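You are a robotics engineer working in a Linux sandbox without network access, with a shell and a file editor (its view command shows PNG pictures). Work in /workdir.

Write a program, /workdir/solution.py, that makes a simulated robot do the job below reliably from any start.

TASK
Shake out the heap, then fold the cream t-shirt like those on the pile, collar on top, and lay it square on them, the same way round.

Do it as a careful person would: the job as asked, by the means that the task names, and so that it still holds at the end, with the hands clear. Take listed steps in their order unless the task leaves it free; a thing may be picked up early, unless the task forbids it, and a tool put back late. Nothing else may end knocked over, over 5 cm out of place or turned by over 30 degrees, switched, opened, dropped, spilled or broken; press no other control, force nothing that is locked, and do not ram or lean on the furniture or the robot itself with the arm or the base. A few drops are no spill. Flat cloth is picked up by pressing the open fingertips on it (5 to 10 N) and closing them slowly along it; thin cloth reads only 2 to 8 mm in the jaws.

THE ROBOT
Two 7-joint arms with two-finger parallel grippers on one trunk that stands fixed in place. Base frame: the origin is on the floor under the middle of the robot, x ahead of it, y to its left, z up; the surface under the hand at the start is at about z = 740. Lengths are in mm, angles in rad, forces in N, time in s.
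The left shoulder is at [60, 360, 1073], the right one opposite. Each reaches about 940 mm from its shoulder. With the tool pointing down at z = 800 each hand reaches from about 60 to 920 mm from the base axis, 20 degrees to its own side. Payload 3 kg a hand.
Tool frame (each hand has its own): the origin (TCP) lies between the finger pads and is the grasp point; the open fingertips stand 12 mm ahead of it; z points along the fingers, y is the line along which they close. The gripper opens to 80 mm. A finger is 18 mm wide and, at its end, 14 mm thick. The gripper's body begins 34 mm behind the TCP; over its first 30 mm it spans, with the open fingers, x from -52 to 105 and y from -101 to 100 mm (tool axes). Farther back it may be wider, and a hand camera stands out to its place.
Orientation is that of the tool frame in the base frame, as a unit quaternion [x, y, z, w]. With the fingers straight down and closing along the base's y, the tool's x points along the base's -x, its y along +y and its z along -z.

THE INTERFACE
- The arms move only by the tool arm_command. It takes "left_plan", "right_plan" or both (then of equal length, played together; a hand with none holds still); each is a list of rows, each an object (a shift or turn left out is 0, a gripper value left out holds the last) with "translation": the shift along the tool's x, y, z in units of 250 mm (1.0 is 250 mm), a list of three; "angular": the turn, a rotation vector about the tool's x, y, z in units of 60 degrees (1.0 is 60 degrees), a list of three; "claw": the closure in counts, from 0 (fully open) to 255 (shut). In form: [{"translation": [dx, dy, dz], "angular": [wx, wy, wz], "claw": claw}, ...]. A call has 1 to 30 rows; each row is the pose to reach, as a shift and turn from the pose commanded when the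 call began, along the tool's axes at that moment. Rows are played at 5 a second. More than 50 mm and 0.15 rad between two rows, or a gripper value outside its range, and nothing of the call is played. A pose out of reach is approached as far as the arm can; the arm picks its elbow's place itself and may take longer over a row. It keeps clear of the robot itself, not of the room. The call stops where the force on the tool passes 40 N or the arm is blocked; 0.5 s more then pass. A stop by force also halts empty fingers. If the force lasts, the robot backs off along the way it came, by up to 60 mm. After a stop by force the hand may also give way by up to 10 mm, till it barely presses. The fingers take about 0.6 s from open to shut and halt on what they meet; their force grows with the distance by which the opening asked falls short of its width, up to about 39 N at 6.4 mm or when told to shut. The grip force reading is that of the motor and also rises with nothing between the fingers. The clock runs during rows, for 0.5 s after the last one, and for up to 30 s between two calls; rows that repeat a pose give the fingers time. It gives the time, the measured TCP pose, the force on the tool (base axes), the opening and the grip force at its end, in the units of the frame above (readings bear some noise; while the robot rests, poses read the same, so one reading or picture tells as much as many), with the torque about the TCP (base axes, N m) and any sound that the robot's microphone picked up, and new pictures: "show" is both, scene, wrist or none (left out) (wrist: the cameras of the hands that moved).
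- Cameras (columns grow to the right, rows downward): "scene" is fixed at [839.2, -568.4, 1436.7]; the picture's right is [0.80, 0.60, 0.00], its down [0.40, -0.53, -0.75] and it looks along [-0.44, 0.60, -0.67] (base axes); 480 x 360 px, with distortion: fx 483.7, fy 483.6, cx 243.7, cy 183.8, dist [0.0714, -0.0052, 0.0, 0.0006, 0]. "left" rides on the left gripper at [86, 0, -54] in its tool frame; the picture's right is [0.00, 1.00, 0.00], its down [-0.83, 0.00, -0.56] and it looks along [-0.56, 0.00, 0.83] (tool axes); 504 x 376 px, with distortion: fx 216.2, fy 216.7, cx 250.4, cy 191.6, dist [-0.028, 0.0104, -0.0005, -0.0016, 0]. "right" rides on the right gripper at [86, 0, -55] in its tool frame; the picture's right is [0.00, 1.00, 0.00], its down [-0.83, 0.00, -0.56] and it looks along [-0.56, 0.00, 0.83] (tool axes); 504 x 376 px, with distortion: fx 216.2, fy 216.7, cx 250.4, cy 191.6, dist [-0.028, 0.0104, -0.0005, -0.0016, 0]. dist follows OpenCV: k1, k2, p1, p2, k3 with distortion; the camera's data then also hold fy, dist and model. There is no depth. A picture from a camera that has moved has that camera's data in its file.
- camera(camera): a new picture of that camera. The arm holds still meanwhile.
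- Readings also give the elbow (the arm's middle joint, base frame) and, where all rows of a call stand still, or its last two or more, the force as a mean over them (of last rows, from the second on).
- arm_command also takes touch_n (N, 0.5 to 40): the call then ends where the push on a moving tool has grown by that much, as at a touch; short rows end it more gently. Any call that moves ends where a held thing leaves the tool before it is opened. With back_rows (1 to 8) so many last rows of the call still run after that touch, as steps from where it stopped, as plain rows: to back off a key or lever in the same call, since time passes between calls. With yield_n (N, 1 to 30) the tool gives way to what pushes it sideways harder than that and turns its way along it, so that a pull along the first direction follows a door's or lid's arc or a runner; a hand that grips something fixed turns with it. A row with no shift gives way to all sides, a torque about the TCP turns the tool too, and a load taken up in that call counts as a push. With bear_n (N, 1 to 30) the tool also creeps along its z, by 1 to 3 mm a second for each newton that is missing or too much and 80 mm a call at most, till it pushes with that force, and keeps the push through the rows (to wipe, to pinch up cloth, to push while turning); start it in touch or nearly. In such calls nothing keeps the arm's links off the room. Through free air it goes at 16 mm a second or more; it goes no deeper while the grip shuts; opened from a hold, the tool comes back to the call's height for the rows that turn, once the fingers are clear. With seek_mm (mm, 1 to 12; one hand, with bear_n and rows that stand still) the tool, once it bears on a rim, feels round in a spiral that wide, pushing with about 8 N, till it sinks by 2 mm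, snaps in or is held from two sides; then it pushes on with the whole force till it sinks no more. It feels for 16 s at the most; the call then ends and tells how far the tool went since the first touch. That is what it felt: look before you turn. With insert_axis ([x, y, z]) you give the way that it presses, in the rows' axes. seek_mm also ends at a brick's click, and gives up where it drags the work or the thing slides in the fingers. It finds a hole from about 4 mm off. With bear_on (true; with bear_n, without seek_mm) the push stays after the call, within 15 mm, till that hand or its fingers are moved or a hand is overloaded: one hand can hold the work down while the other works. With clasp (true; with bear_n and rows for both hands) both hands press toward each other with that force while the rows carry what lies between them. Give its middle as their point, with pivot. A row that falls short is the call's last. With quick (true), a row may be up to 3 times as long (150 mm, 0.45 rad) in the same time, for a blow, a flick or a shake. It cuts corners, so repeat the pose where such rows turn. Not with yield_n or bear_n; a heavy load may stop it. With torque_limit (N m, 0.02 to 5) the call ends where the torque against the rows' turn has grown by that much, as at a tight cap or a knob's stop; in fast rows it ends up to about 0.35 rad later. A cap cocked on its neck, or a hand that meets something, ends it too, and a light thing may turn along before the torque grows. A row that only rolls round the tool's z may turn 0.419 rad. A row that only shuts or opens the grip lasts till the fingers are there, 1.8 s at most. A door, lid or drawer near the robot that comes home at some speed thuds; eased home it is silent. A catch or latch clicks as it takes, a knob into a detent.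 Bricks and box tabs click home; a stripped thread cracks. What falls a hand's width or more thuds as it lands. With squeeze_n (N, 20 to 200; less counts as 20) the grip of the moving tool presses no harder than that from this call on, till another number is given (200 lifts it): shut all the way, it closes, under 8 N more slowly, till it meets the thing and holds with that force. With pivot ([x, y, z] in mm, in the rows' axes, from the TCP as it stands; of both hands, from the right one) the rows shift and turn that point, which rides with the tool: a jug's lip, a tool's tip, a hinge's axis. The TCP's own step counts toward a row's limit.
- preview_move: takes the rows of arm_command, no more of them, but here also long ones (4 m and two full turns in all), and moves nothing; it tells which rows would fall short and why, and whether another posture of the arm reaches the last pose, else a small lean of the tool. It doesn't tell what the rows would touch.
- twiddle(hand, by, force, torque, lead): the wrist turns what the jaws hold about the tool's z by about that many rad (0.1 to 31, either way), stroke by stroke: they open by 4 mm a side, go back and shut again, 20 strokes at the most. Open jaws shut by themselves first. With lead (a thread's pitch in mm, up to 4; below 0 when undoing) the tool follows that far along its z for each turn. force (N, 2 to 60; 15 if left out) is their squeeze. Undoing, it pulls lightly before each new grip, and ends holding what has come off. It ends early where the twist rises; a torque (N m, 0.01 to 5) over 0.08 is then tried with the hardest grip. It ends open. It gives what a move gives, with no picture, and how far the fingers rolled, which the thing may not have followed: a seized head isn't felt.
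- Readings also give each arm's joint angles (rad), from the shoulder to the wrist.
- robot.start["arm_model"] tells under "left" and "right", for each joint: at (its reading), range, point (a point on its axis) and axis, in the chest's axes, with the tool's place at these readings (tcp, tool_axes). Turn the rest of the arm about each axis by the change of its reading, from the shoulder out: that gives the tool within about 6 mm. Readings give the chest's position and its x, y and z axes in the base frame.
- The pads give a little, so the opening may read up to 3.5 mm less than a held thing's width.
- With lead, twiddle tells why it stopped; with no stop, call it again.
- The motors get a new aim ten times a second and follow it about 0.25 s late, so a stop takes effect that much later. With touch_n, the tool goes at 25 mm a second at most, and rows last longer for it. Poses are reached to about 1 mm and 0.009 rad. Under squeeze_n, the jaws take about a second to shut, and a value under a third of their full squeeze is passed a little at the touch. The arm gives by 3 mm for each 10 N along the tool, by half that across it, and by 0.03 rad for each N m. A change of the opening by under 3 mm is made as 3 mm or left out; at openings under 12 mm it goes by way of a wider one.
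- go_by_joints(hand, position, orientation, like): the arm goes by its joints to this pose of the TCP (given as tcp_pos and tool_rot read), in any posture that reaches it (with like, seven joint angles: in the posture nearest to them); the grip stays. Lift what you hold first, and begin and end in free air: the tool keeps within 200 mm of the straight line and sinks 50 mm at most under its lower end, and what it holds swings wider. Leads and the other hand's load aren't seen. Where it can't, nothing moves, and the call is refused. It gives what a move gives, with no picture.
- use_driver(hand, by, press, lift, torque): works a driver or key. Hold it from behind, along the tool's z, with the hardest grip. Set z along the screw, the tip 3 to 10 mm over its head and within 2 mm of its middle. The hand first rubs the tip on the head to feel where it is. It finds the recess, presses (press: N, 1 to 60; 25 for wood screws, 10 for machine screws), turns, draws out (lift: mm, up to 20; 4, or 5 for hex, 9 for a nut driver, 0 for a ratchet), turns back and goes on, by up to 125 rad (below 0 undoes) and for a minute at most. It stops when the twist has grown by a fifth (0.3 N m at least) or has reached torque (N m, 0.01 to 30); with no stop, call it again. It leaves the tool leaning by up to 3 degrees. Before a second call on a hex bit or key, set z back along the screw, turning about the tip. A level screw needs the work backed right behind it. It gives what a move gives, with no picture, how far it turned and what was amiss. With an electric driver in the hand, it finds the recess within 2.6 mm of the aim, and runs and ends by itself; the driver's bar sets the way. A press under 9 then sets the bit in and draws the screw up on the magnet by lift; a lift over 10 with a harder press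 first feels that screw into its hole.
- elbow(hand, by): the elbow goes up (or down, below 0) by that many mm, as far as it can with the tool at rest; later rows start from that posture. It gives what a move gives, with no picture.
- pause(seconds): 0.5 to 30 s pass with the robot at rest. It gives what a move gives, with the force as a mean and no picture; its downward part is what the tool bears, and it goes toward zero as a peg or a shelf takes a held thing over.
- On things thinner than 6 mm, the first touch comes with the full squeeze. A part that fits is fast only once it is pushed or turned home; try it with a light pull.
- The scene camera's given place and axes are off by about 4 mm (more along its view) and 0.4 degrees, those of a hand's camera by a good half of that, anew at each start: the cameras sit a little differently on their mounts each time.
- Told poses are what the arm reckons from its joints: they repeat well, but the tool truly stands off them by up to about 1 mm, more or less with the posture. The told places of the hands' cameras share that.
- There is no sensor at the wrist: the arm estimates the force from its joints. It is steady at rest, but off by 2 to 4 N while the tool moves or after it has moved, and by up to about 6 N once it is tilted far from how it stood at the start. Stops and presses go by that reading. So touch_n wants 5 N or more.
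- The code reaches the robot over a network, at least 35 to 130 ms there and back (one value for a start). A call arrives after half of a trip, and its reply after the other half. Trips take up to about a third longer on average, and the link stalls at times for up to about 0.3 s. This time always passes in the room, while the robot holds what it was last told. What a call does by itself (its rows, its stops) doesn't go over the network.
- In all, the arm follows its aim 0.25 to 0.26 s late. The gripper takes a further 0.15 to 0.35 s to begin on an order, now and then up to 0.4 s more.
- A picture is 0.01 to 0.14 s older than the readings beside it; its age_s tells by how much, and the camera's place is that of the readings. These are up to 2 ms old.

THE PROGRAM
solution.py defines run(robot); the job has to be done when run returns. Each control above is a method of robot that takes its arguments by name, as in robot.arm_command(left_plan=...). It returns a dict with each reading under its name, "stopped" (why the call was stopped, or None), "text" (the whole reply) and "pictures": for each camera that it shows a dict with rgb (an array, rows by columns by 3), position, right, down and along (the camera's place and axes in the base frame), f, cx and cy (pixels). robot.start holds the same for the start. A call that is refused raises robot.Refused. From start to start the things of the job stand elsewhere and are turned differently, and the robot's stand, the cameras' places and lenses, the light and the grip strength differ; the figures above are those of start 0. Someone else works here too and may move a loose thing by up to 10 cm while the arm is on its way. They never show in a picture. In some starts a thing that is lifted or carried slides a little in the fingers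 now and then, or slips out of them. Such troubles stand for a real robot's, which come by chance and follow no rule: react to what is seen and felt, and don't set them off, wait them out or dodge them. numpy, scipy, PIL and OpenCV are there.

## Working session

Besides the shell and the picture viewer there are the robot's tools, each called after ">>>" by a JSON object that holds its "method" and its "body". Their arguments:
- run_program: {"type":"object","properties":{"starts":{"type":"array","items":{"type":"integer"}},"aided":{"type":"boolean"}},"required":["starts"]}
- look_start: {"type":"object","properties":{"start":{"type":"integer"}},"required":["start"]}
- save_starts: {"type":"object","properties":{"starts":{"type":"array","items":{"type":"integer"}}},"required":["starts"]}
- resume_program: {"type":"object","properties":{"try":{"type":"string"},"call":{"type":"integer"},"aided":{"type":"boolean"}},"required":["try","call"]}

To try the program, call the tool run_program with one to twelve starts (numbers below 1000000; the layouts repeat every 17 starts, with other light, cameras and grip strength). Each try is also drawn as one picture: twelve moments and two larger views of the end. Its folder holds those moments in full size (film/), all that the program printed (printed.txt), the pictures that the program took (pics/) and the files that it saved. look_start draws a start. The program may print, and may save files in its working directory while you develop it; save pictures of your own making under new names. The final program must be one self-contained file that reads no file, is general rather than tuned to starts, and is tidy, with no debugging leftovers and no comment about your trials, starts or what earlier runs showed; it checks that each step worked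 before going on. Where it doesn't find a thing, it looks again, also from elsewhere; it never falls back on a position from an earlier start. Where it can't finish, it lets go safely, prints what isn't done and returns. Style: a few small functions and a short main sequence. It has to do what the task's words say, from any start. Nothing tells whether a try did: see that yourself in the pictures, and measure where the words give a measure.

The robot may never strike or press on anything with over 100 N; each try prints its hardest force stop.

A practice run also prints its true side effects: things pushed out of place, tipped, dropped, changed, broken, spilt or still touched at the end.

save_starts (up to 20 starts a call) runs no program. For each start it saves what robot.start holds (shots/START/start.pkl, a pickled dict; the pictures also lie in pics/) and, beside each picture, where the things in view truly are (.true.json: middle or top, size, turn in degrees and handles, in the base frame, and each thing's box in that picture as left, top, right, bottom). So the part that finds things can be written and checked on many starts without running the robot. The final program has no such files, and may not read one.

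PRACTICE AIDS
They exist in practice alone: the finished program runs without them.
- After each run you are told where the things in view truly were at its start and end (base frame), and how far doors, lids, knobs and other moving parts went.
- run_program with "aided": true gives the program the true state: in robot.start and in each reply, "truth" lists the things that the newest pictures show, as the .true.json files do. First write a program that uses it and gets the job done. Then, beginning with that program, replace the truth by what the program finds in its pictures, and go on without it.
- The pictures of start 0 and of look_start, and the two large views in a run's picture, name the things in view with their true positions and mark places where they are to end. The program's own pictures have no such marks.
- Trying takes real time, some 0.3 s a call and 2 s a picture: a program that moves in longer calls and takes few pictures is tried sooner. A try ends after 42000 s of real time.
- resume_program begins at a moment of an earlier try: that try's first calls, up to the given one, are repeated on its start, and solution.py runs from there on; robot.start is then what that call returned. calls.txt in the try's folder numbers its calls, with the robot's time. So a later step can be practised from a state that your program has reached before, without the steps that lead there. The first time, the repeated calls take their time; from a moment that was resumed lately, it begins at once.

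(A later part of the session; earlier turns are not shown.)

View /tmp/a.png

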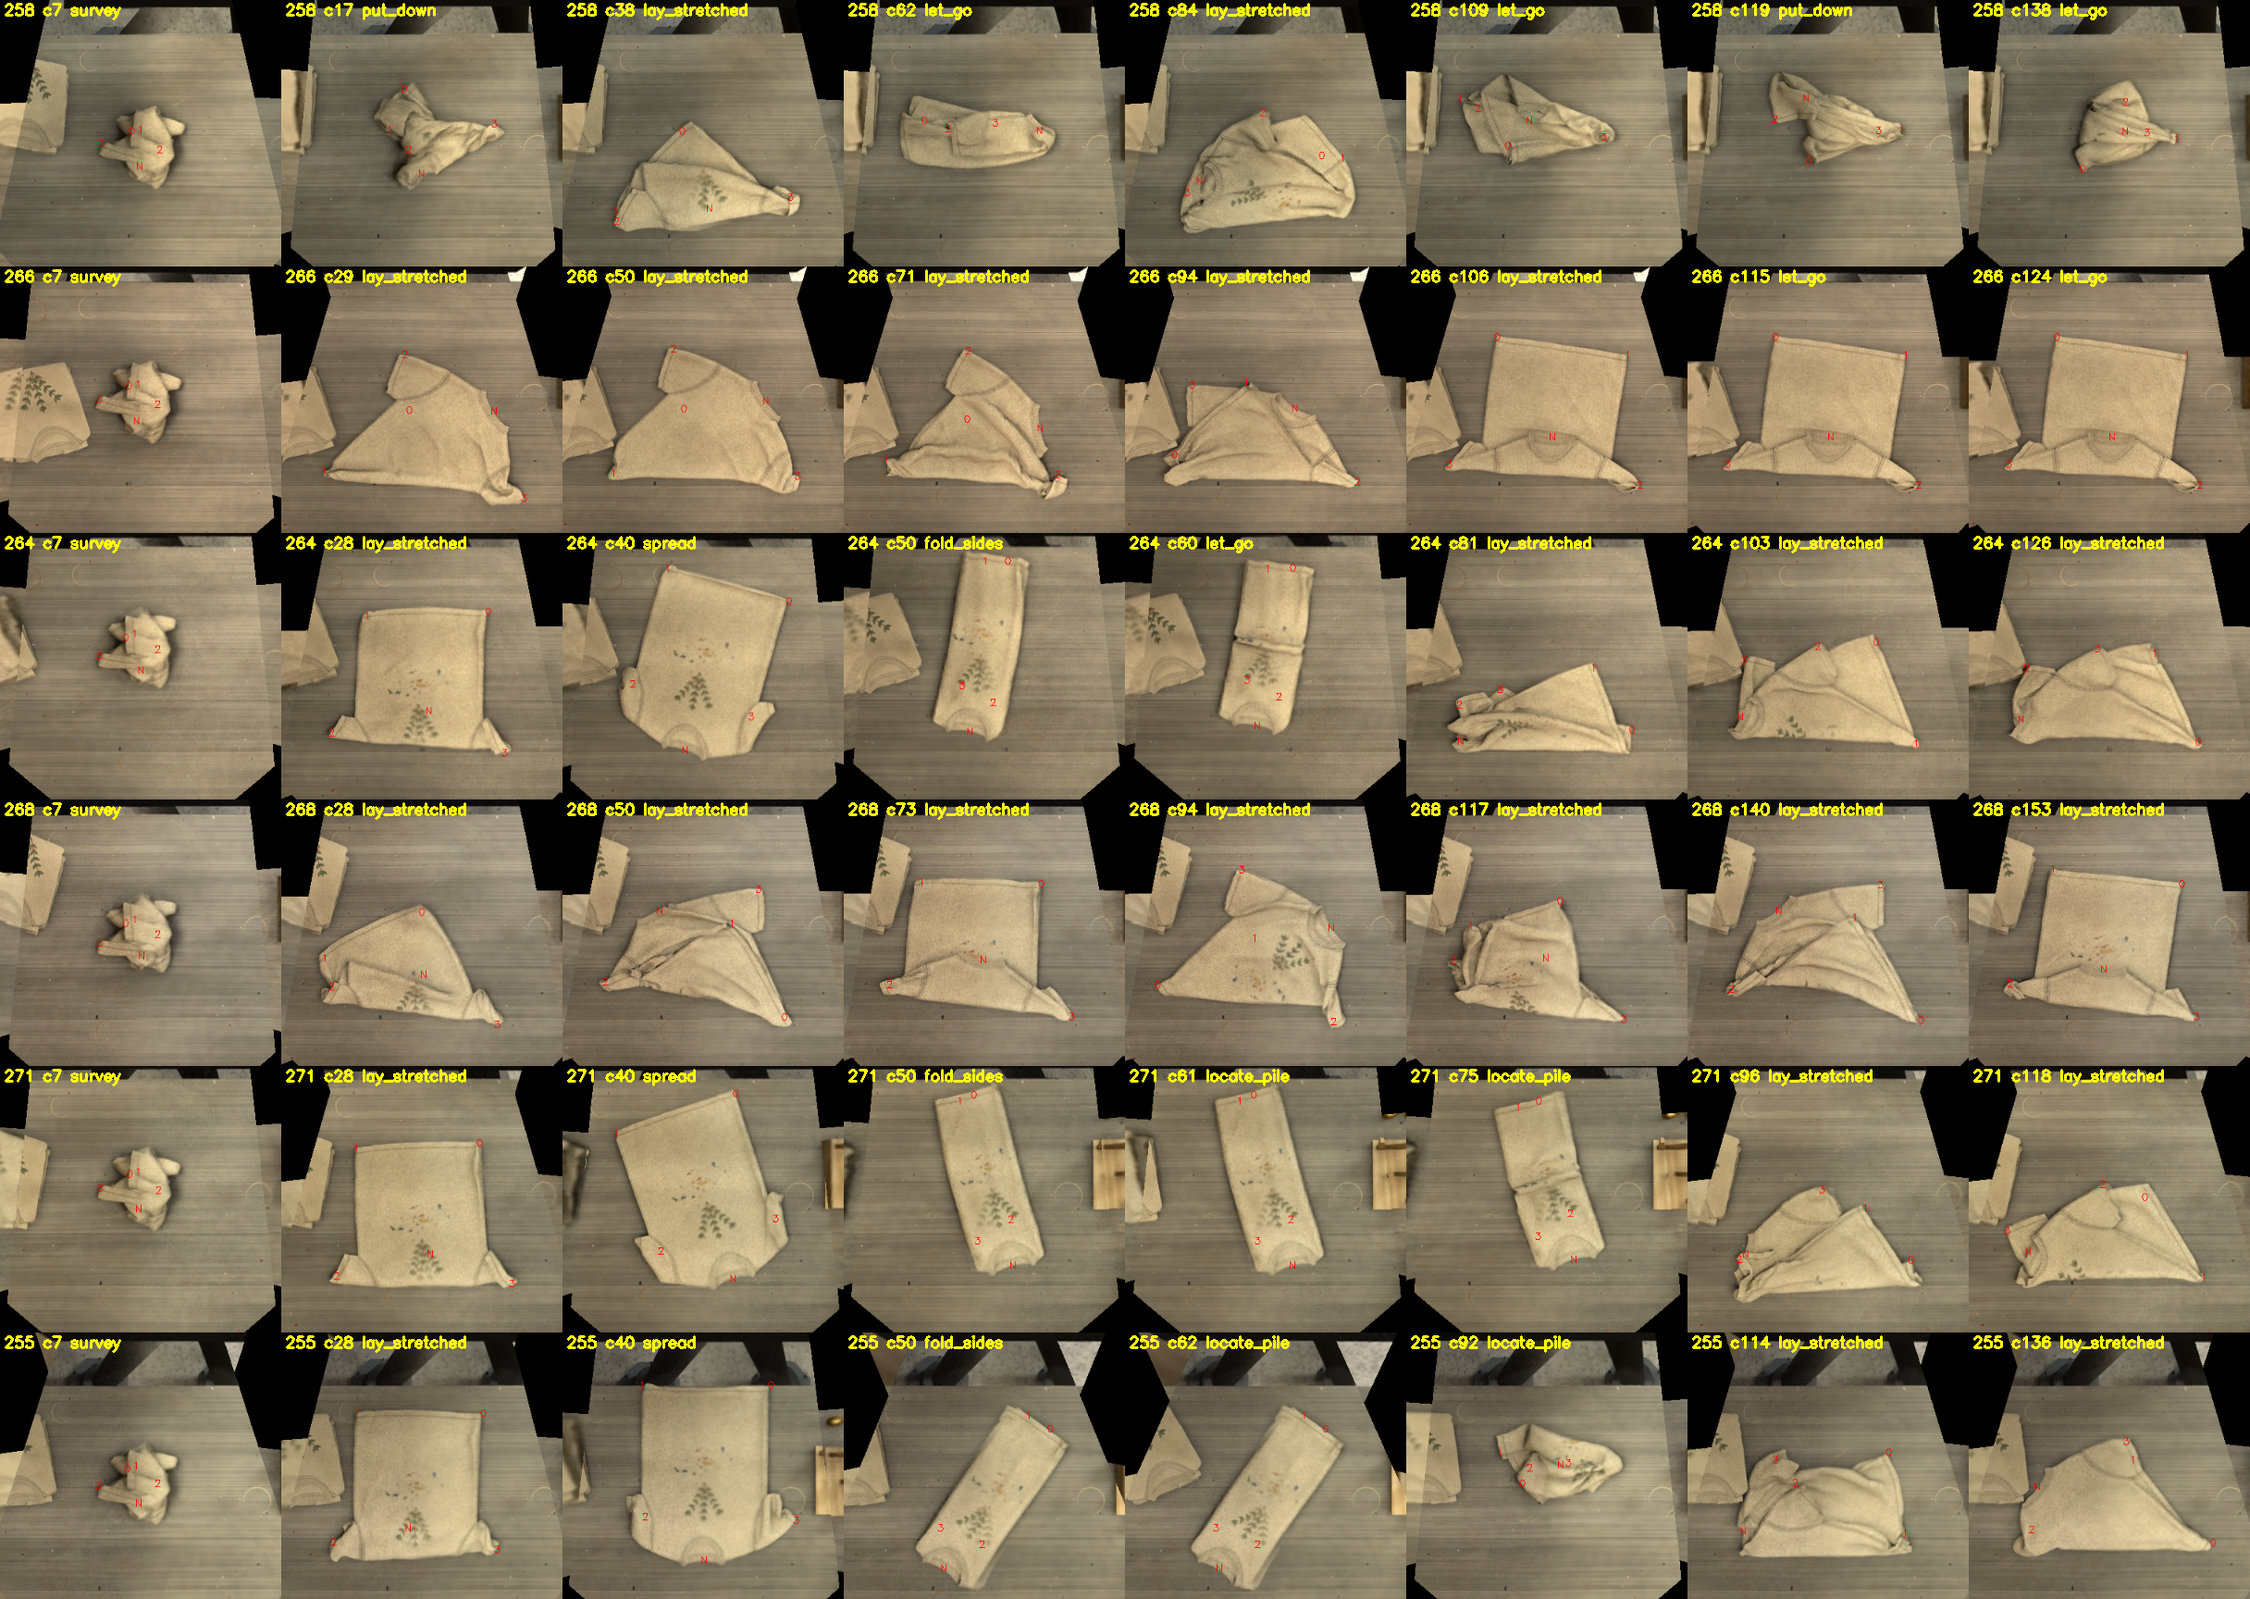

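```bash
cd /workdir; sed -n '/^137 /,/^158 /p' runs/030_start255/log.txt | cut -c1-260; grep -c . runs/030_start255/calls.txt; grep -h "blocked" runs/0[12][0-9]*/log.txt runs/030*/log.txt | cut -c1-250 | head; for s in 258; do sed -n '/^43 /,/^55 /p;/^89 /,/^101 /p' runs/030_start$s/log.txt | cut -c1-200; done
```

```text
137 pic right [[769, 100, 742], [544, -115, 741], [732, -390, 741], [494, -134, 741], [616, -376, 743], 778.0]
   * look_at_shirt (, <area 99856>)
   * find_hem ([965.1, -43.7, 23.1], 9.1)
   * find_flat ([879.0, -18.8, 30.7], 23.4)
   * find_collar ([615.9, -390.8, 233.5], 4.1)
   * find_tip ([505.0, -132.2], -32.3)
   * find_tip ([782.0, -420.8], 124.5)
   * find_tip ([505.0, -132.2], -32.3)
138 [318] open_by_sleeves/open_up r [449, -462, 1120] w77.7 g0 f2 
139 [321] take_tips/pinch l [506, -131, 767] w51.0 g0 f1 
140 [322] take_tips/pinch l [505, -133, 756] w51.0 g0 f3 
141 [324] take_tips/pinch l [509, -134, 756] w10.0 g0 f3 
142 [328] open_up/shake_by_tip l [549, -85, 1399] w3.9 g39 f3 r [450, -444, 1120] w77.7 g0 f2 
143 [331] shake_by_tip/shake l [548, -84, 1399] w3.9 g39 f1 
144 [334] open_up/shake_by_tip l [532, 115, 1069] w3.9 g39 f2 
145 [336] open_up/shake_by_tip r [563, -262, 1041] w77.7 g0 f2 
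146 pic right [[506, 132, 742], [627, -97, 742], [531, -155, 748], [534, 128, 1049], [508, 85, 828], 1079.0]
   * find_tip ([543.6, -136.8], 73.9)
147 [339] take_tips/pinch r [544, -136, 768] w53.7 g0 f2 
148 [341] take_tips/pinch r [543, -137, 755] w50.9 g0 f2 
149 [343] take_tips/pinch r [546, -133, 755] w5.2 g13 f3 
   * plan_stretch [768.0, -177.7, 0.0]
150 [346] open_up/lay_stretched l [487, 27, 1174] w3.9 g39 f2 r [487, -382, 1175] w4.5 g40 f2 
151 [349] open_up/lay_stretched l [488, 82, 1176] w3.9 g40 f3 r [488, -438, 1175] w4.5 g39 f4 
152 [351] lay_stretched/shake l [488, 82, 1175] w3.9 g39 f5 r [488, -437, 1174] w4.5 g39 f4 
153 [352] open_up/lay_stretched l [399, 81, 1174] w3.9 g39 f3 r [404, -436, 1172] w4.5 g39 f3 stopped in row 5 (right hand): the arm was blocked (forearm on something outside); the commanded pose is now the measured one
!! Setback: a move ended early: stopped in row 5 (right hand): the arm was blocked (forearm on something outside); the commanded pose is now the measured one
154 [353] let_go/release r [404, -437, 1173] w32.5 g0 f2 
155 [354] let_go/release r [403, -437, 1244] w32.5 g0 f2 
156 [360] let_go/put_down l [559, -13, 777] w3.9 g39 f1 r [450, -343, 1120] w32.5 g0 f2 
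157 [361] put_down/release l [559, -13, 778] w31.9 g0 f1 
158 [362] put_down/release l [559, -14, 849] w31.9 g0 f2 
212
[101.8 r66] l [446, -90, 837] w4.9 g22.2 f[0.5, -2.1, 1.0] r [632, 50, 755] w2.6 g4.2 f[-3.6, 1.4, 8.3] stopped in row 4 (left hand): the arm was blocked (arm near the other arm); the commanded 
[96.1 r23] l [507, -118, 796] w3.1 g13.6 f[1.5, 0.4, 2.4] r [652, 47, 758] w1.9 g43.8 f[0.7, 0.1, 1.5] stopped in row 1 (left hand): the arm was blocked (arm near the other arm); the commanded 
[102.1 r72] l [467, 36, 873] w6.3 g17.9 f[-1.5, 0.3, 1.4] r [686, 96, 806] w2.8 g17.2 f[-0.1, 1.2, -0.4] stopped in row 8 (left hand): the arm was blocked (arm near the other arm); the commanded  left hand out of reach, approached as far as the arm c
[4.0 r10] l [563, 181, 891] w57.0 g0.1 f[-1.0, 1.2, -1.1] r [401, -278, 1093] w80.0 g0.0 f[-1.7, -0.3, -1.1] stopped in row 13 (right hand): the arm was blocked; the commanded pose is now the measure the right forearm leant on something, up to 36 N
[12.9 r105] l [610, 138, 789] w3.9 g42.9 f[-2.8, 0.0, 0.1] r [395, -272, 1081] w80.0 g0.0 f[-0.7, 0.3, -1.8] stopped in row 3 (right hand): the arm was blocked (forearm on something outside); the com the right forearm leant on something, up to 37 N
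45 [90] shake_out/bring_over l [449, 683, 1119] w78.1 g0 f1 r [591, 336, 819] w2.8 g40 f2 stopped in row 23 (right hand): the arm was blocked; the commanded pose is now the measured one
!! Setback: a move ended early: stopped in row 23 (right hand): the arm was blocked; the commanded pose is now the measured one
97 [208] shake_out/bring_over l [450, 680, 1120] w78.2 g0 f2 r [589, 335, 812] w4.5 g10 f2 stopped in row 23 (right hand): the arm was blocked; the commanded pose is now the measured one
!! Setback: a move ended early: stopped in row 23 (right hand): the arm was blocked; the commanded pose is now the measured one
72 [166] check_stack r [318, -237, 898] w78.7 g0 f1 stopped in row 8 (right hand): the arm was blocked; the commanded pose is now the measured one
43 [85] take_tips/pinch l [544, -268, 756] w4.3 g5 f2 
44 [89] open_up/shake_by_tip l [547, -125, 1400] w4.3 g5 f4 r [450, -486, 1119] w77.5 g0 f1 
45 [92] shake_by_tip/shake l [547, -125, 1399] w4.3 g5 f2 
46 [95] open_up/shake_by_tip l [529, 71, 1069] w4.1 g4 f1 
47 [97] open_up/shake_by_tip r [564, -306, 1040] w77.5 g0 f3 
48 pic right [[540, 58, 1050], [494, -15, 806], [634, -101, 741], [472, -49, 741], [535, -161, 742], 1073.0]
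   * find_tip ([561.3, -155.4], 84.3)
49 [100] take_tips/pinch r [561, -155, 769] w50.5 g0 f2 
50 [102] take_tips/pinch r [562, -154, 756] w50.5 g0 f3 
51 [104] take_tips/pinch r [561, -152, 755] w6.2 g8 f4 
   * plan_stretch [754.0, -220.3, 5.0]
52 [108] open_up/lay_stretched l [457, -40, 1175] w4.1 g4 f1 r [490, -448, 1175] w4.9 g23 f2 
53 [111] open_up/lay_stretched l [453, 14, 1176] w0.0 g0 f1 r [498, -504, 1174] w4.6 g23 f2 stopped in row 4 (left hand): the held thing left the tool; the commanded pose is now the measured one
!! Setback: a hand does not hold the shirt
54 [112] let_go/release l [453, 14, 1177] w32.1 g0 f1 
55 [114] let_go/release l [453, 14, 1247] w32.1 g0 f1 
89 [190] take_tips/pinch l [521, -244, 755] w4.6 g3 f1 
90 [195] open_up/shake_by_tip l [547, -126, 1401] w4.6 g3 f2 r [450, -486, 1120] w78.0 g0 f2 
91 [197] shake_by_tip/shake l [547, -127, 1401] w4.6 g3 f1 
92 [201] open_up/shake_by_tip l [531, 74, 1070] w4.6 g3 f2 
93 [203] open_up/shake_by_tip r [564, -306, 1039] w78.0 g0 f2 
94 pic right [[532, -130, 742], [577, -50, 747], [535, 86, 1051], [474, -150, 741], [520, 56, 806], 1077.0]
   * find_tip ([499.7, -153.6], 68.1)
95 [206] take_tips/pinch r [500, -153, 768] w51.0 g0 f3 
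96 [208] take_tips/pinch r [500, -154, 757] w51.0 g0 f7 
97 [210] take_tips/pinch r [501, -150, 757] w7.3 g9 f11 
   * plan_stretch [754.0, -220.3, 5.0]
98 [214] open_up/lay_stretched l [458, -42, 1175] w4.3 g2 f1 r [493, -449, 1171] w6.5 g7 f3 
99 [217] open_up/lay_stretched l [452, 14, 1175] w0.0 g18 f2 r [498, -503, 1175] w6.5 g8 f2 stopped in row 4 (left hand): the held thing left the tool; the commanded pose is now the measured one
!! Setback: a hand does not hold the shirt
100 [218] let_go/release l [452, 14, 1176] w32.1 g0 f2 
101 [219] let_go/release l [452, 15, 1246] w32.1 g0 f2 
```

View /workdir/runs/030_start255/film.png

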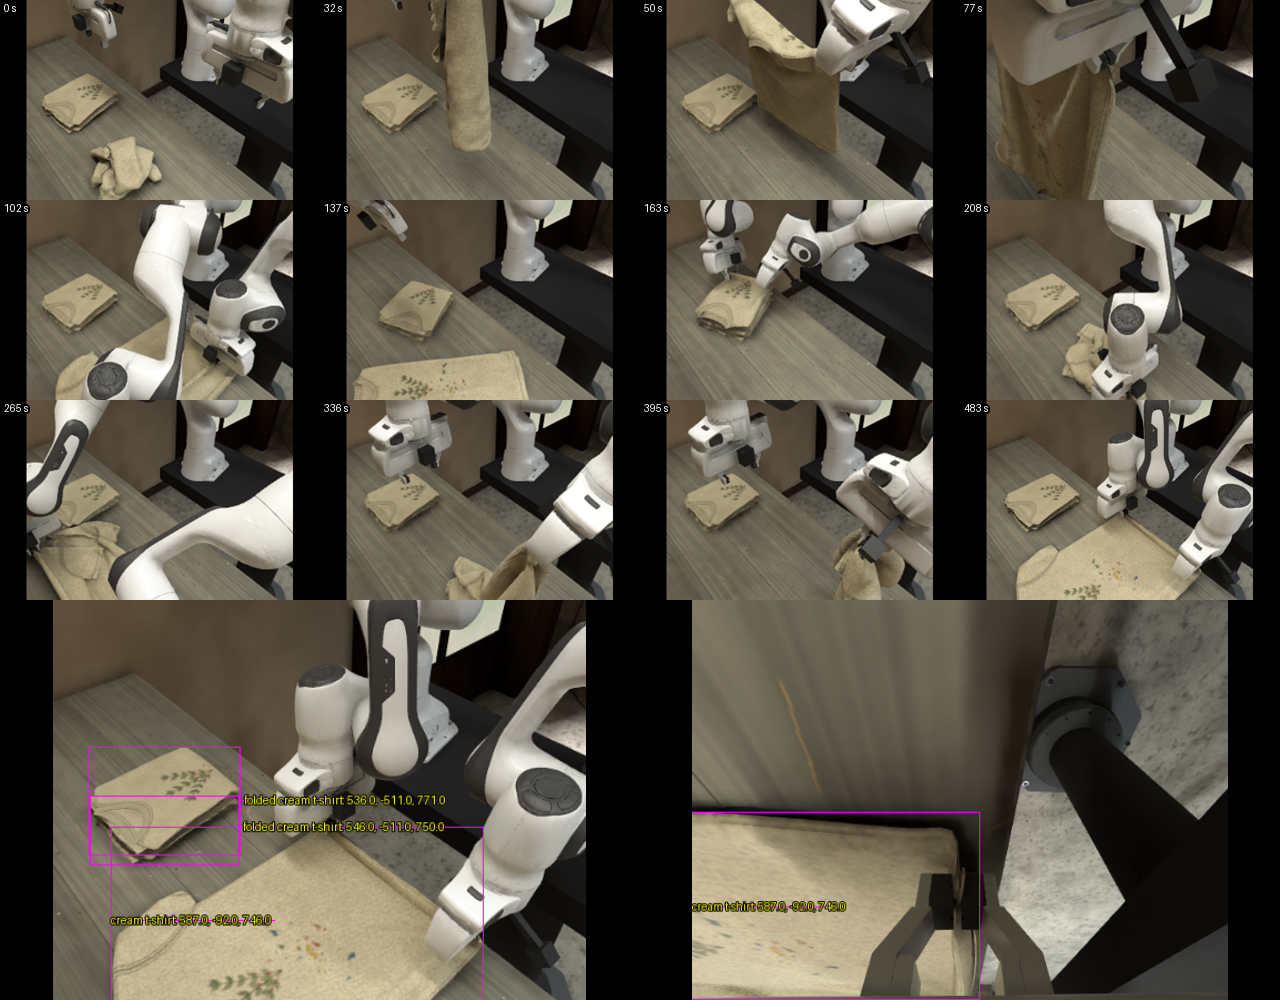

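```bash
cd /workdir; wc -l src/*.py; cat src/1_base.py src/2_arms.py
```

```text
   86 src/1_base.py
  175 src/2_arms.py
  210 src/3_see.py
  166 src/4_plan.py
  358 src/5_steps.py
  995 total
"""Shake out the cream t-shirt, fold it and lay it square on the pile.

Lengths are in mm and angles in degrees. A pose on the table is (x, y, heading of the collar).
A point of the shirt is (u, v): u to the left of its middle, v down from the collar.
An attitude of a hand is (yaw, lean along x, lean along y), all 0 for fingers straight down.
"""
import cv2
import numpy as np
from scipy import ndimage
from scipy.spatial.transform import Rotation

HANDS = ("left", "right")
SIDE = {"left": 1, "right": -1}
OTHER = {"left": "right", "right": "left"}
ARM_BASE = {h: np.array([60, 360 * SIDE[h], 1073.0]) for h in HANDS}
OPEN, SHUT = 80, 0
TIME_LIMIT = 800

TABLE, PILE_TOP, OTHER_THINGS_TOP, TABLE_DEPTH = 740, 781, 860, 700
PILE_WIDTH, PILE_LENGTH = 215, 244
SHIRT_LENGTH, HALF_BODY, STRIP_WIDTH = 491, 173, 198
NECK_TO_SLEEVE = np.array([[0, 15], [30, 12], [56, 1], [72, 13], [160, 54], [215, 86], [267, 125], [226, 214]], float)


class Setback(Exception):
    """A step did not turn out as it should."""


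# ---------------------------------------------------------------- geometry

def vec(*values):
    return np.array(values, float)


def norm(v):
    return np.linalg.norm(v, axis=-1)


def at(p, z):
    return vec(p[0], p[1], z)


def way(angle):
    return np.stack([np.cos(np.radians(angle)), np.sin(np.radians(angle))], -1)


def heading(d):
    return np.degrees(np.arctan2(d[..., 1], d[..., 0]))


def wrap(angle, middle=0, span=360):
    return (angle - middle + span / 2) % span + middle - span / 2


def place(points, pose):
    """Where points (u, v) of a shirt lie on the table, for one pose or for many."""
    u, v = np.reshape(points, (-1, 2)).T[..., None]
    return pose[..., None, :2] + u * way(pose[..., 2:] + 90) - v * way(pose[..., 2:])


def local(points, pose):
    """The (u, v) of points on the table."""
    d = points - pose[:2]
    return d @ way(pose[2] + 90), -d @ way(pose[2])


def rectangle(width, start, end):
    return np.array([[-width / 2, start], [width / 2, start], [width / 2, end], [-width / 2, end], [-width / 2, start]])


def off_pile(points, pile):
    """How far outside a pile with this pose the points lie."""
    u, v = local(points, pile)
    return np.maximum(abs(u) - PILE_WIDTH / 2, abs(v) - PILE_LENGTH / 2)


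def trace(line, step):
    """Evenly spaced points along a line."""
    run = np.r_[0, np.cumsum(norm(np.diff(line, axis=0)))]
    return np.stack([np.interp(np.arange(0, run[-1], step), run, c) for c in np.transpose(line)], 1)


def grid(*ranges):
    return np.stack(np.meshgrid(*ranges, indexing="ij"), -1)


# ---------------------------------------------------------------- moving

HAND_OUTLINE = [[-52, -101], [40, -101], [105, -45], [105, 45], [40, 101], [-52, 101], [-52, -101]]
HAND_BODY = np.array([[x, y, z] for x, y in trace(HAND_OUTLINE, 15) for z in (-34, -64)])


def tool(yaw, lean=0, towards=0):
    return np.r_[yaw, lean * way(towards)]


def rotation(attitude):
    yaw, ahead, aside = attitude
    return Rotation.from_rotvec([aside, -ahead, 0], degrees=True) * Rotation.from_euler("yz", [180, yaw], degrees=True)


def reach(hand, p):
    return norm(p[..., :2] - ARM_BASE[hand][:2])


def easy_yaw(hand, p):
    """The middle of the wrist's range."""
    return heading(p[:2] - ARM_BASE[hand][:2]) - 45 * SIDE[hand]


def feasible(hand, p, attitude, level=False):
    """The attitude, turned into the wrist's range and leaned as far as the arm needs; it may keep the fingertips level."""
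    middle, d = easy_yaw(hand, p), p - ARM_BASE[hand]
    attitude = np.r_[middle + np.clip(wrap(attitude[0] - middle), -140, 140), attitude[1:]]
    aside = wrap(attitude[0] - heading(d), 0, 180)
    outward = way(heading(d) + (aside if level and abs(aside) < 42 else 0))
    for _ in range(70):
        axis = rotation(attitude).apply([0, 0, 1])
        to_wrist = np.hypot(d @ axis - 210, norm(np.cross(d, axis)) - 88)
        if 238 <= to_wrist <= 695:
            break
        attitude[1:] += outward * (1 if to_wrist > 695 else -1)
    return attitude


def hull(row):
    """Points on the fingertips and round the body of a hand whose position, attitude and opening this row gives."""
    fingertips = grid([-9, 9], np.array([-1, 1]) * (row[6] / 2 + 14), [12]).reshape(-1, 3)
    return row[:3] + rotation(row[3:6]).apply(np.vstack([fingertips, HAND_BODY]))


class Arms:
    """Moves the hands through stations. A station maps hands to (position, attitude, opening); None keeps a value."""

    def __init__(self, robot):
        self.robot, self.reading, self.table = robot, robot.start, None
        self.yaw = {h: easy_yaw(h, self.position(h)) for h in HANDS}
        self.opening = {h: OPEN for h in HANDS}

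    def position(self, hand):
        return np.array(self.reading[hand + "_tcp_pos"], float)

    def orientation(self, hand):
        return Rotation.from_quat(self.reading[hand + "_tool_rot"])

    def state(self, hand):
        """Position, attitude and opening in one row."""
        axis = self.orientation(hand).apply([0, 0, 1])
        attitude = tool(0, np.degrees(np.arccos(min(-axis[2], 1))), heading(axis))
        roll = (rotation(attitude).inv() * self.orientation(hand)).as_rotvec(degrees=True)[2]
        return np.r_[self.position(hand), wrap(-roll, self.yaw[hand]), attitude[1:], self.opening[hand]]

    def holds(self, hand):
        return self.opening[hand] == SHUT and self.reading[hand + "_width"] > 1

    def has_time(self, needed=0):
        return self.reading["clock"] + needed < TIME_LIMIT

    def plan(self, hand, rows):
        back = self.orientation(hand).inv()
        return [{"translation": (back.apply(row[:3] - self.position(hand)) / 250).tolist(),
                 "angular": ((back * rotation(row[3:6])).as_rotvec(degrees=True) / 60).tolist(),
                 "claw": round(255 * (1 - row[6] / OPEN))} for row in rows]

    def cleared(self, paths, pushing, longest):
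        """The rows, shifted clear of the surroundings, and divided where that makes a step too long."""
        routes = {h: np.vstack([self.state(h), rows]) for h, rows in paths.items()}
        if self.table:
            for route in routes.values():
                route[1:, :3] += [self.table.way_out(hull(row), pushing) for row in route[1:]]
        parts = 1 + int(max(norm(np.diff(route[:, :3], axis=0)).max() for route in routes.values()) / longest)
        return {h: np.linspace(r[:-1], r[1:], parts + 1, axis=1)[:, 1:].reshape(-1, 7) for h, r in routes.items()}

    def play(self, paths, pushing=False, **options):
        """Play rows like those of state(), and check that the hands got there with what they held."""
        paths = self.cleared(paths, pushing, 149 if "quick" in options else 49.5)
        for first in range(0, max(map(len, paths.values())), 30):
            part = {h: rows[first:first + 30] for h, rows in paths.items()}
            try:
                self.reading = self.robot.arm_command(**{h + "_plan": self.plan(h, part[h]) for h in part}, **options)
            except self.robot.Refused as refusal:
                raise Setback(f"a move was refused: {refusal}")
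            for h, rows in part.items():
                reached = min(rows[::-1], key=lambda row: norm(row[:3] - self.position(h)))
                self.yaw[h], self.opening[h] = reached[3], rows[-1, 6]
            if any(self.opening[h] == SHUT and not self.holds(h) for h in part):
                raise Setback("a hand does not hold the shirt")
            if self.reading["stopped"] and "touch_n" in options:
                return
            if self.reading["stopped"] or any(norm(self.position(h) - part[h][-1, :3]) > 25 for h in part):
                raise Setback(f"a move ended early: {self.reading['stopped'] or 'out of reach'}")

    def go(self, *stations, step=47, turn=0.135, rest=0, **options):
        """Go through the stations in one sweep that starts and ends gently, then rest for some rows."""
        routes = {h: [self.state(h)] for h in HANDS if any(h in station for station in stations)}
        marks = [0]
        for station in stations:
            rows = 1e-3
            for h, route in routes.items():
                start, goal = route[-1], route[-1].copy()
                for part, value in zip((slice(0, 3), slice(3, 6), 6), station.get(h, ())):
                    if value is not None:
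                        goal[part] = value
                goal[3:6] = feasible(h, goal[:3], goal[3:6])
                turns = [rotation(a) for a in np.linspace(start[3:6], goal[3:6], 9)]
                swing = 8 * max((a.inv() * b).magnitude() for a, b in zip(turns, turns[1:]))
                rows = max(rows, norm(goal[:3] - start[:3]) / step, swing / turn)
                route.append(goal)
            marks.append(marks[-1] + rows)
        pace = np.r_[0.35, 0.7, np.ones(max(int(np.ceil(marks[-1])) - 2, 0)), 0.65, 0.3]
        times = marks[-1] * np.r_[np.cumsum(pace) / pace.sum(), np.ones(rest)]
        self.play({h: np.stack([np.interp(times, marks, c) for c in np.transpose(route)], 1) for h, route in routes.items()},
                  **options)

    def shifted(self, hands, shift):
        return {h: (self.position(h) + shift,) for h in hands}

    def shake(self, hands, stroke, times):
        swing = np.outer([1, 1, 0, 0] * times + [0], np.r_[stroke, 0, 0, 0, 0])
        self.play({h: self.state(h) + swing for h in hands}, quick=True)

    def pinch(self, station, opening, draw=None, press=7.5):
        """Set the open fingertips down, press with some newtons where they stand on cloth, and close them slowly."""
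        self.go(*({h: (p + [0, 0, up], feasible(h, p + [0, 0, 15], attitude, level=True), opening)
                   for h, (p, attitude) in station.items()} for up in (95, 28)))
        down = {h: np.r_[p, self.state(h)[3:6], opening] for h, (p, _) in station.items()}
        self.play({h: row + np.outer([21, 17, 0], np.eye(7)[2]) for h, row in down.items()})
        closed = vec(0, 0, 0, 0.25, 0.5, 0.75, 1)
        self.play({h: row + np.outer(closed, np.r_[draw[h] if draw else (0, 0), 0, 0, 0, 0, -opening]) for h, row in down.items()},
                  **({"bear_n": press} if press else {}))

    def release(self, hands):
        """Open a little, so that the fingers don't push the cloth aside, and rise."""
        self.play({h: np.tile(np.r_[self.state(h)[:6] + [0, 0, 1, 0, 0, 0], 32], (2, 1)) for h in hands})
        self.go(self.shifted(hands, [0, 0, 70]))

    def unwind(self, hand):
        """Bring an elbow that has drifted sideways back on top."""
        joints = np.array(self.reading[hand + "_joint angles"])
        if abs(joints[2]) > 0.5:
            like = np.r_[joints[0] + joints[2], joints[1], 0, joints[3], 0, joints[5:]]
            try:
                self.reading = self.robot.go_by_joints(hand=hand, position=self.position(hand).tolist(),
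                                                       orientation=self.orientation(hand).as_quat().tolist(), like=like.tolist())
            except self.robot.Refused:
                pass

    def pictures(self, station, **idle):
        """Go to a station with open hands and take their cameras' pictures; an idle hand may move meanwhile."""
        self.go({h: (p, attitude, OPEN) for h, (p, attitude) in {**station, **idle}.items()})
        for h in station:
            self.unwind(h)
        return [self.robot.camera(camera=h)["pictures"][h] for h in station]


def facing(points, z, splay=0, lean=(0, 0)):
    """A station with the left and the right hand at two points, their jaws closing across the line between them."""
    inward = heading(points[::-1] - points)
    return {h: (at(p, z), tool(a, splay, a) + np.r_[0, lean]) for h, p, a in zip(HANDS, points, inward)}
```

```bash
cd /workdir; cat src/3_see.py
```

```text
# ---------------------------------------------------------------- seeing

CELL, LEAST_CLOTH = 2.0, 4000
GRID = grid(np.arange(200, 940, CELL), np.arange(-800, 760, CELL))


def project(pic, points):
    d = points - np.asarray(pic["position"])
    depth = d @ pic["along"]
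    x, y = (d @ pic[axis] / np.maximum(depth, 1) for axis in ("right", "down"))
    k1, k2, p1, p2, k3 = pic["dist"]
    r = np.minimum(x * x + y * y, 3)
    s = 1 + k1 * r + k2 * r ** 2 + k3 * r ** 3
    column = pic["f"] * (x * s + 2 * p1 * x * y + p2 * (r + 2 * x * x)) + pic["cx"]
    row = pic["fy"] * (y * s + p1 * (r + 2 * y * y) + 2 * p2 * x * y) + pic["cy"]
    return np.where((depth > 20)[..., None], np.stack([column, row], -1), -99).astype(np.float32)


def top_view(pic, z):
    """A hand camera's picture laid out on the plane z: log colours, and where it shows more than the fingers."""
    pixels = project(pic, np.dstack([GRID, np.full(GRID.shape[:2], z)]))
    height, width = pic["rgb"].shape[:2]
    fingers = (pixels[..., 1] > 0.645 * height) & (abs(pixels[..., 0] - width / 2) > 0.135 * width)
    shown = (pixels > 2).all(-1) & (pixels < [width - 3, 0.94 * height]).all(-1) & ~fingers
    rgb = cv2.remap(pic["rgb"], pixels, None, cv2.INTER_LINEAR).astype(np.float32)
    return np.log(cv2.GaussianBlur(rgb, (0, 0), 0.8) + 2), shown


def local_mean(image, mask, radius):
    small = [cv2.resize(a.astype(np.float32), None, fx=0.2, fy=0.2, interpolation=cv2.INTER_AREA) for a in (image * mask, mask)]
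    total, weight = (cv2.GaussianBlur(a, (0, 0), radius / CELL / 5) for a in small)
    return cv2.resize(total / (weight + 1e-9), image.shape[::-1])


def contrast(pic, z):
    """How cloth-like each place is, and how much yellower, lighter and greener than the bare table."""
    tone, shown = top_view(pic, z)
    layers = tone[..., :2].mean(-1) - tone[..., 2], tone.mean(-1), tone[..., 1] - tone[..., 0]
    near = shown & (GRID[..., 0] > 340) & (norm(GRID - pic["position"][:2]) < 600)
    lit = shown & (layers[1] > np.median(layers[1][near]) - 0.6)
    smooth = local_mean(layers[0], shown, 5)
    bare = tidy(lit & (abs(smooth - np.percentile(smooth[near], 18)) < 0.04), 10, 0)
    yellow, light, green = (a - local_mean(a, bare, r) for a, r in zip(layers, (90, 50, 90)))
    tint, shine = np.clip(yellow / 0.11, -0.5, 1.3), np.clip(light / 0.45, -0.3, 1)
    return np.stack([np.minimum((tint + shine) / 2, tint + 0.35), yellow, light, green]) * shown, shown


class View:
    """What some pictures show together of the plane z."""

    def __init__(self, pics, z=TABLE + 4):
        layers, shown = zip(*(contrast(pic, z) for pic in pics))
        weights = [s / (1 + (norm(GRID - pic["position"][:2]) / 350) ** 4) for s, pic in zip(shown, pics)]
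        cloth, self.yellow, self.light, green = sum(a * w for a, w in zip(layers, weights)) / (sum(weights) + 1e-9)
        self.cloth = cloth > 0.45
        self.footprint = self.cloth & np.all([(a[0] > 0.35) | ~s for a, s in zip(layers, shown)], 0)
        greener, lighter = (a - local_mean(a, self.cloth, 25) for a in (green, self.light))
        self.leaves = (greener > 0.02) & (lighter < -0.1) & (distance(tidy(self.cloth, 0, 18)) < -12)


def tidy(mask, speck, gap):
    """Drop specks from a mask and close gaps in it."""
    for operation, size in ((cv2.MORPH_OPEN, speck), (cv2.MORPH_CLOSE, gap)):
        disc = cv2.getStructuringElement(cv2.MORPH_ELLIPSE, (int(size / CELL) | 1,) * 2)
        mask = cv2.morphologyEx(mask.astype(np.uint8), operation, disc)
    return mask > 0


def area(mask):
    return mask.sum() * CELL ** 2


def patches(mask, least_area):
    labels, count = ndimage.label(tidy(mask, 10, 0))
    return [labels == k for k in range(1, count + 1) if area(labels == k) > least_area]


def patch_near(mask, near):
    """The patch of the mask that has most of itself near a place."""
    found = patches(mask, LEAST_CLOTH)
    if not found:
        raise Setback("no cloth is in view")
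    best = max(found, key=lambda patch: np.exp(-(norm(GRID[patch] - near) / 200) ** 2).sum())
    return ndimage.binary_fill_holes(tidy(best, 0, 18))


def sample(image, points):
    return ndimage.map_coordinates(image, np.moveaxis((points - GRID[0, 0]) / CELL, -1, 0), order=1, mode="nearest")


def distance(mask):
    """Distance from the mask's rim, negative inside it."""
    inner, outer = (cv2.distanceTransform(m.astype(np.uint8), cv2.DIST_L2, 5) for m in (mask, ~mask))
    return cv2.GaussianBlur((outer - inner) * CELL, (0, 0), 1)


def rim(mask):
    contours = cv2.findContours(mask.astype(np.uint8), cv2.RETR_EXTERNAL, cv2.CHAIN_APPROX_NONE)[0]
    columns, rows = max(contours, key=len)[:, 0].T
    return GRID[rows, columns]


def edge_from(mask, start, direction):
    """Where a ray that starts inside the mask leaves it."""
    ray = start + np.arange(600)[:, None] * direction
    return ray[np.argmax(sample(distance(mask), ray) > 0)]


def fit(mask, outline, inner, poses):
    """The pose that lays an outline on the mask's rim with the inner points inside, and its mean error."""
    field = distance(mask)

    def error(pose, cap):
        off_rim = np.minimum(abs(sample(field, place(outline, pose))), cap).mean(-1)
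        return off_rim + np.clip(sample(field, place(inner, pose)) + 10, 0, cap).mean(-1)

    best = poses[np.argsort(error(poses, 25))[:40]]
    random = np.random.default_rng(0)
    for spread in (8, 6, 4, 3, 2, 1.5, 1):
        steps = random.normal(0, spread, (len(best), 12, 3)) * [1, 1, 0.4]
        poses = np.vstack([best, (best[:, None] + steps).reshape(-1, 3)])
        best = poses[np.argsort(error(poses, 12))[:20]]
    return best[0], error(best[0], 12)


def find_front_edge(pics):
    steps = 0
    for pic in pics:
        tone, shown = top_view(pic, TABLE)
        light = np.ma.array(tone.mean(-1), mask=~shown)[:110]
        steps = steps + np.ma.median(abs(light[3:] - light[:-3]), axis=1).filled(0)
    return GRID[np.argmax(steps) + 2, 0, 0]


def find_box(mask, guess):
    """The pose of the middle, the width and the length of the least rectangle round a patch that heads about so."""
    middle, _, angle = cv2.minAreaRect(rim(mask).astype(np.float32))
    pose = np.r_[middle, wrap(angle, guess, 90)]
    return (pose, *np.ptp(local(rim(mask), pose), axis=1))


def find_folded(view, near):
    """The box of a folded shirt; its print lies on the half away from the collar."""
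    mask = patch_near(tidy(patch_near(view.cloth, near), 36, 0), near)
    leaves = GRID[view.leaves & mask]
    if len(leaves) < 20:
        raise Setback("no folded shirt is in view")
    return find_box(mask, heading(GRID[mask].mean(0) - np.median(leaves, 0)))


def find_tip(mask, cost):
    """The end that sticks out most, less a cost of the place, and the heading from that end into the cloth."""
    points, body, depth = rim(mask), GRID[mask], distance(mask)
    core = max(-40, 0.7 * depth.min())
    protrusion = sample(distance(depth < core), points) + core
    tip = body[norm(body - points[np.argmax(protrusion + 12 * np.minimum(protrusion, 11) - cost(points))]) < 30].mean(0)
    return tip, heading(body[norm(body - tip) < 50].mean(0) - tip)


def find_collar(mask):
    """The shirt's pose from the outline of its collar, its shoulders and one of its sleeves, and the error."""
    poses = np.array([[*(p + 14 * way(a)), a] for p in rim(mask)[::4] for a in range(0, 360, 8)])
    fits = []
    for side in (1, -1):
        outline = np.vstack([trace(NECK_TO_SLEEVE[:5] * [-side, 1], 20), trace(NECK_TO_SLEEVE * [side, 1], 9)])
        fits.append(fit(mask, outline, np.array([[-90, 90], [0, 50], [110, 70], [200, 130]]) * [side, 1], poses))
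    return min(fits, key=lambda found: found[1])


def find_hem(mask):
    """The pose of a shirt with its hem towards the robot, from the hem and the lower part of the sides, and the error."""
    poses = np.array([[*p, a] for p in rim(mask)[::3] for a in range(-44, 45, 4)])
    half = trace([[HALF_BODY, -190], [HALF_BODY, 0], [0, 0]], 12)
    pose, error = fit(mask, np.vstack([half, half * [-1, 1]]), [[-130, -230], [0, -280], [130, -230]], poses)
    return np.r_[place([0, -SHIRT_LENGTH], pose)[0], pose[2]], error


def find_flat(mask, hem):
    """The pose of a spread shirt, through its collar and the middle of its hem, and the error at the shoulders."""
    half = trace(NECK_TO_SLEEVE[:5], 7)[:-3]
    poses = hem + grid(range(-40, 41, 8), range(-40, 41, 8), range(-9, 10, 3)).reshape(-1, 3)
    neck, error = fit(mask, np.vstack([half, half * [-1, 1]]), [0, 100], poses)
    return np.r_[neck[:2], heading(neck[:2] - place([0, SHIRT_LENGTH], hem)[0])], error


class Lie:
    """How the shirt lies: the face that is up, and its pose by the hem, the shoulders or a sleeve, where these show."""

    def __init__(self, view, mask):
        self.mask, self.footprint = mask, patch_near(mask & view.footprint, GRID[mask].mean(0))
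        self.face = 1 if np.sum(view.leaves & mask) > 30 else -1
        self.by_hem, self.hem_error = find_hem(mask)
        self.by_shoulders, shoulder_error = find_flat(mask, self.by_hem)
        self.by_sleeve, sleeve_error = find_collar(mask)
        self.shows_hem = self.hem_error < 6.4
        self.shows_shoulders = self.shows_hem and shoulder_error < 4.2
        self.shows_sleeve = not self.shows_hem and sleeve_error < 4.3 and area(mask) > 70000

    def is_smooth(self, slack):
        """Whether it lies front up, at its full size and with a straight hem."""
        is_full = area(self.mask) > 152000 and local(self.by_shoulders[:2], self.by_hem)[1] < 30
        return self.face > 0 and self.shows_shoulders and is_full and self.hem_error < 3.7 + slack

    def best_end(self):
        """The end to take with the left hand so that the front comes up, if the outline tells it."""
        if self.shows_hem:
            u, v = (HALF_BODY, SHIRT_LENGTH) if self.shows_shoulders else (250, 130)
            return place([u * self.face, v], self.by_hem)[0]
```

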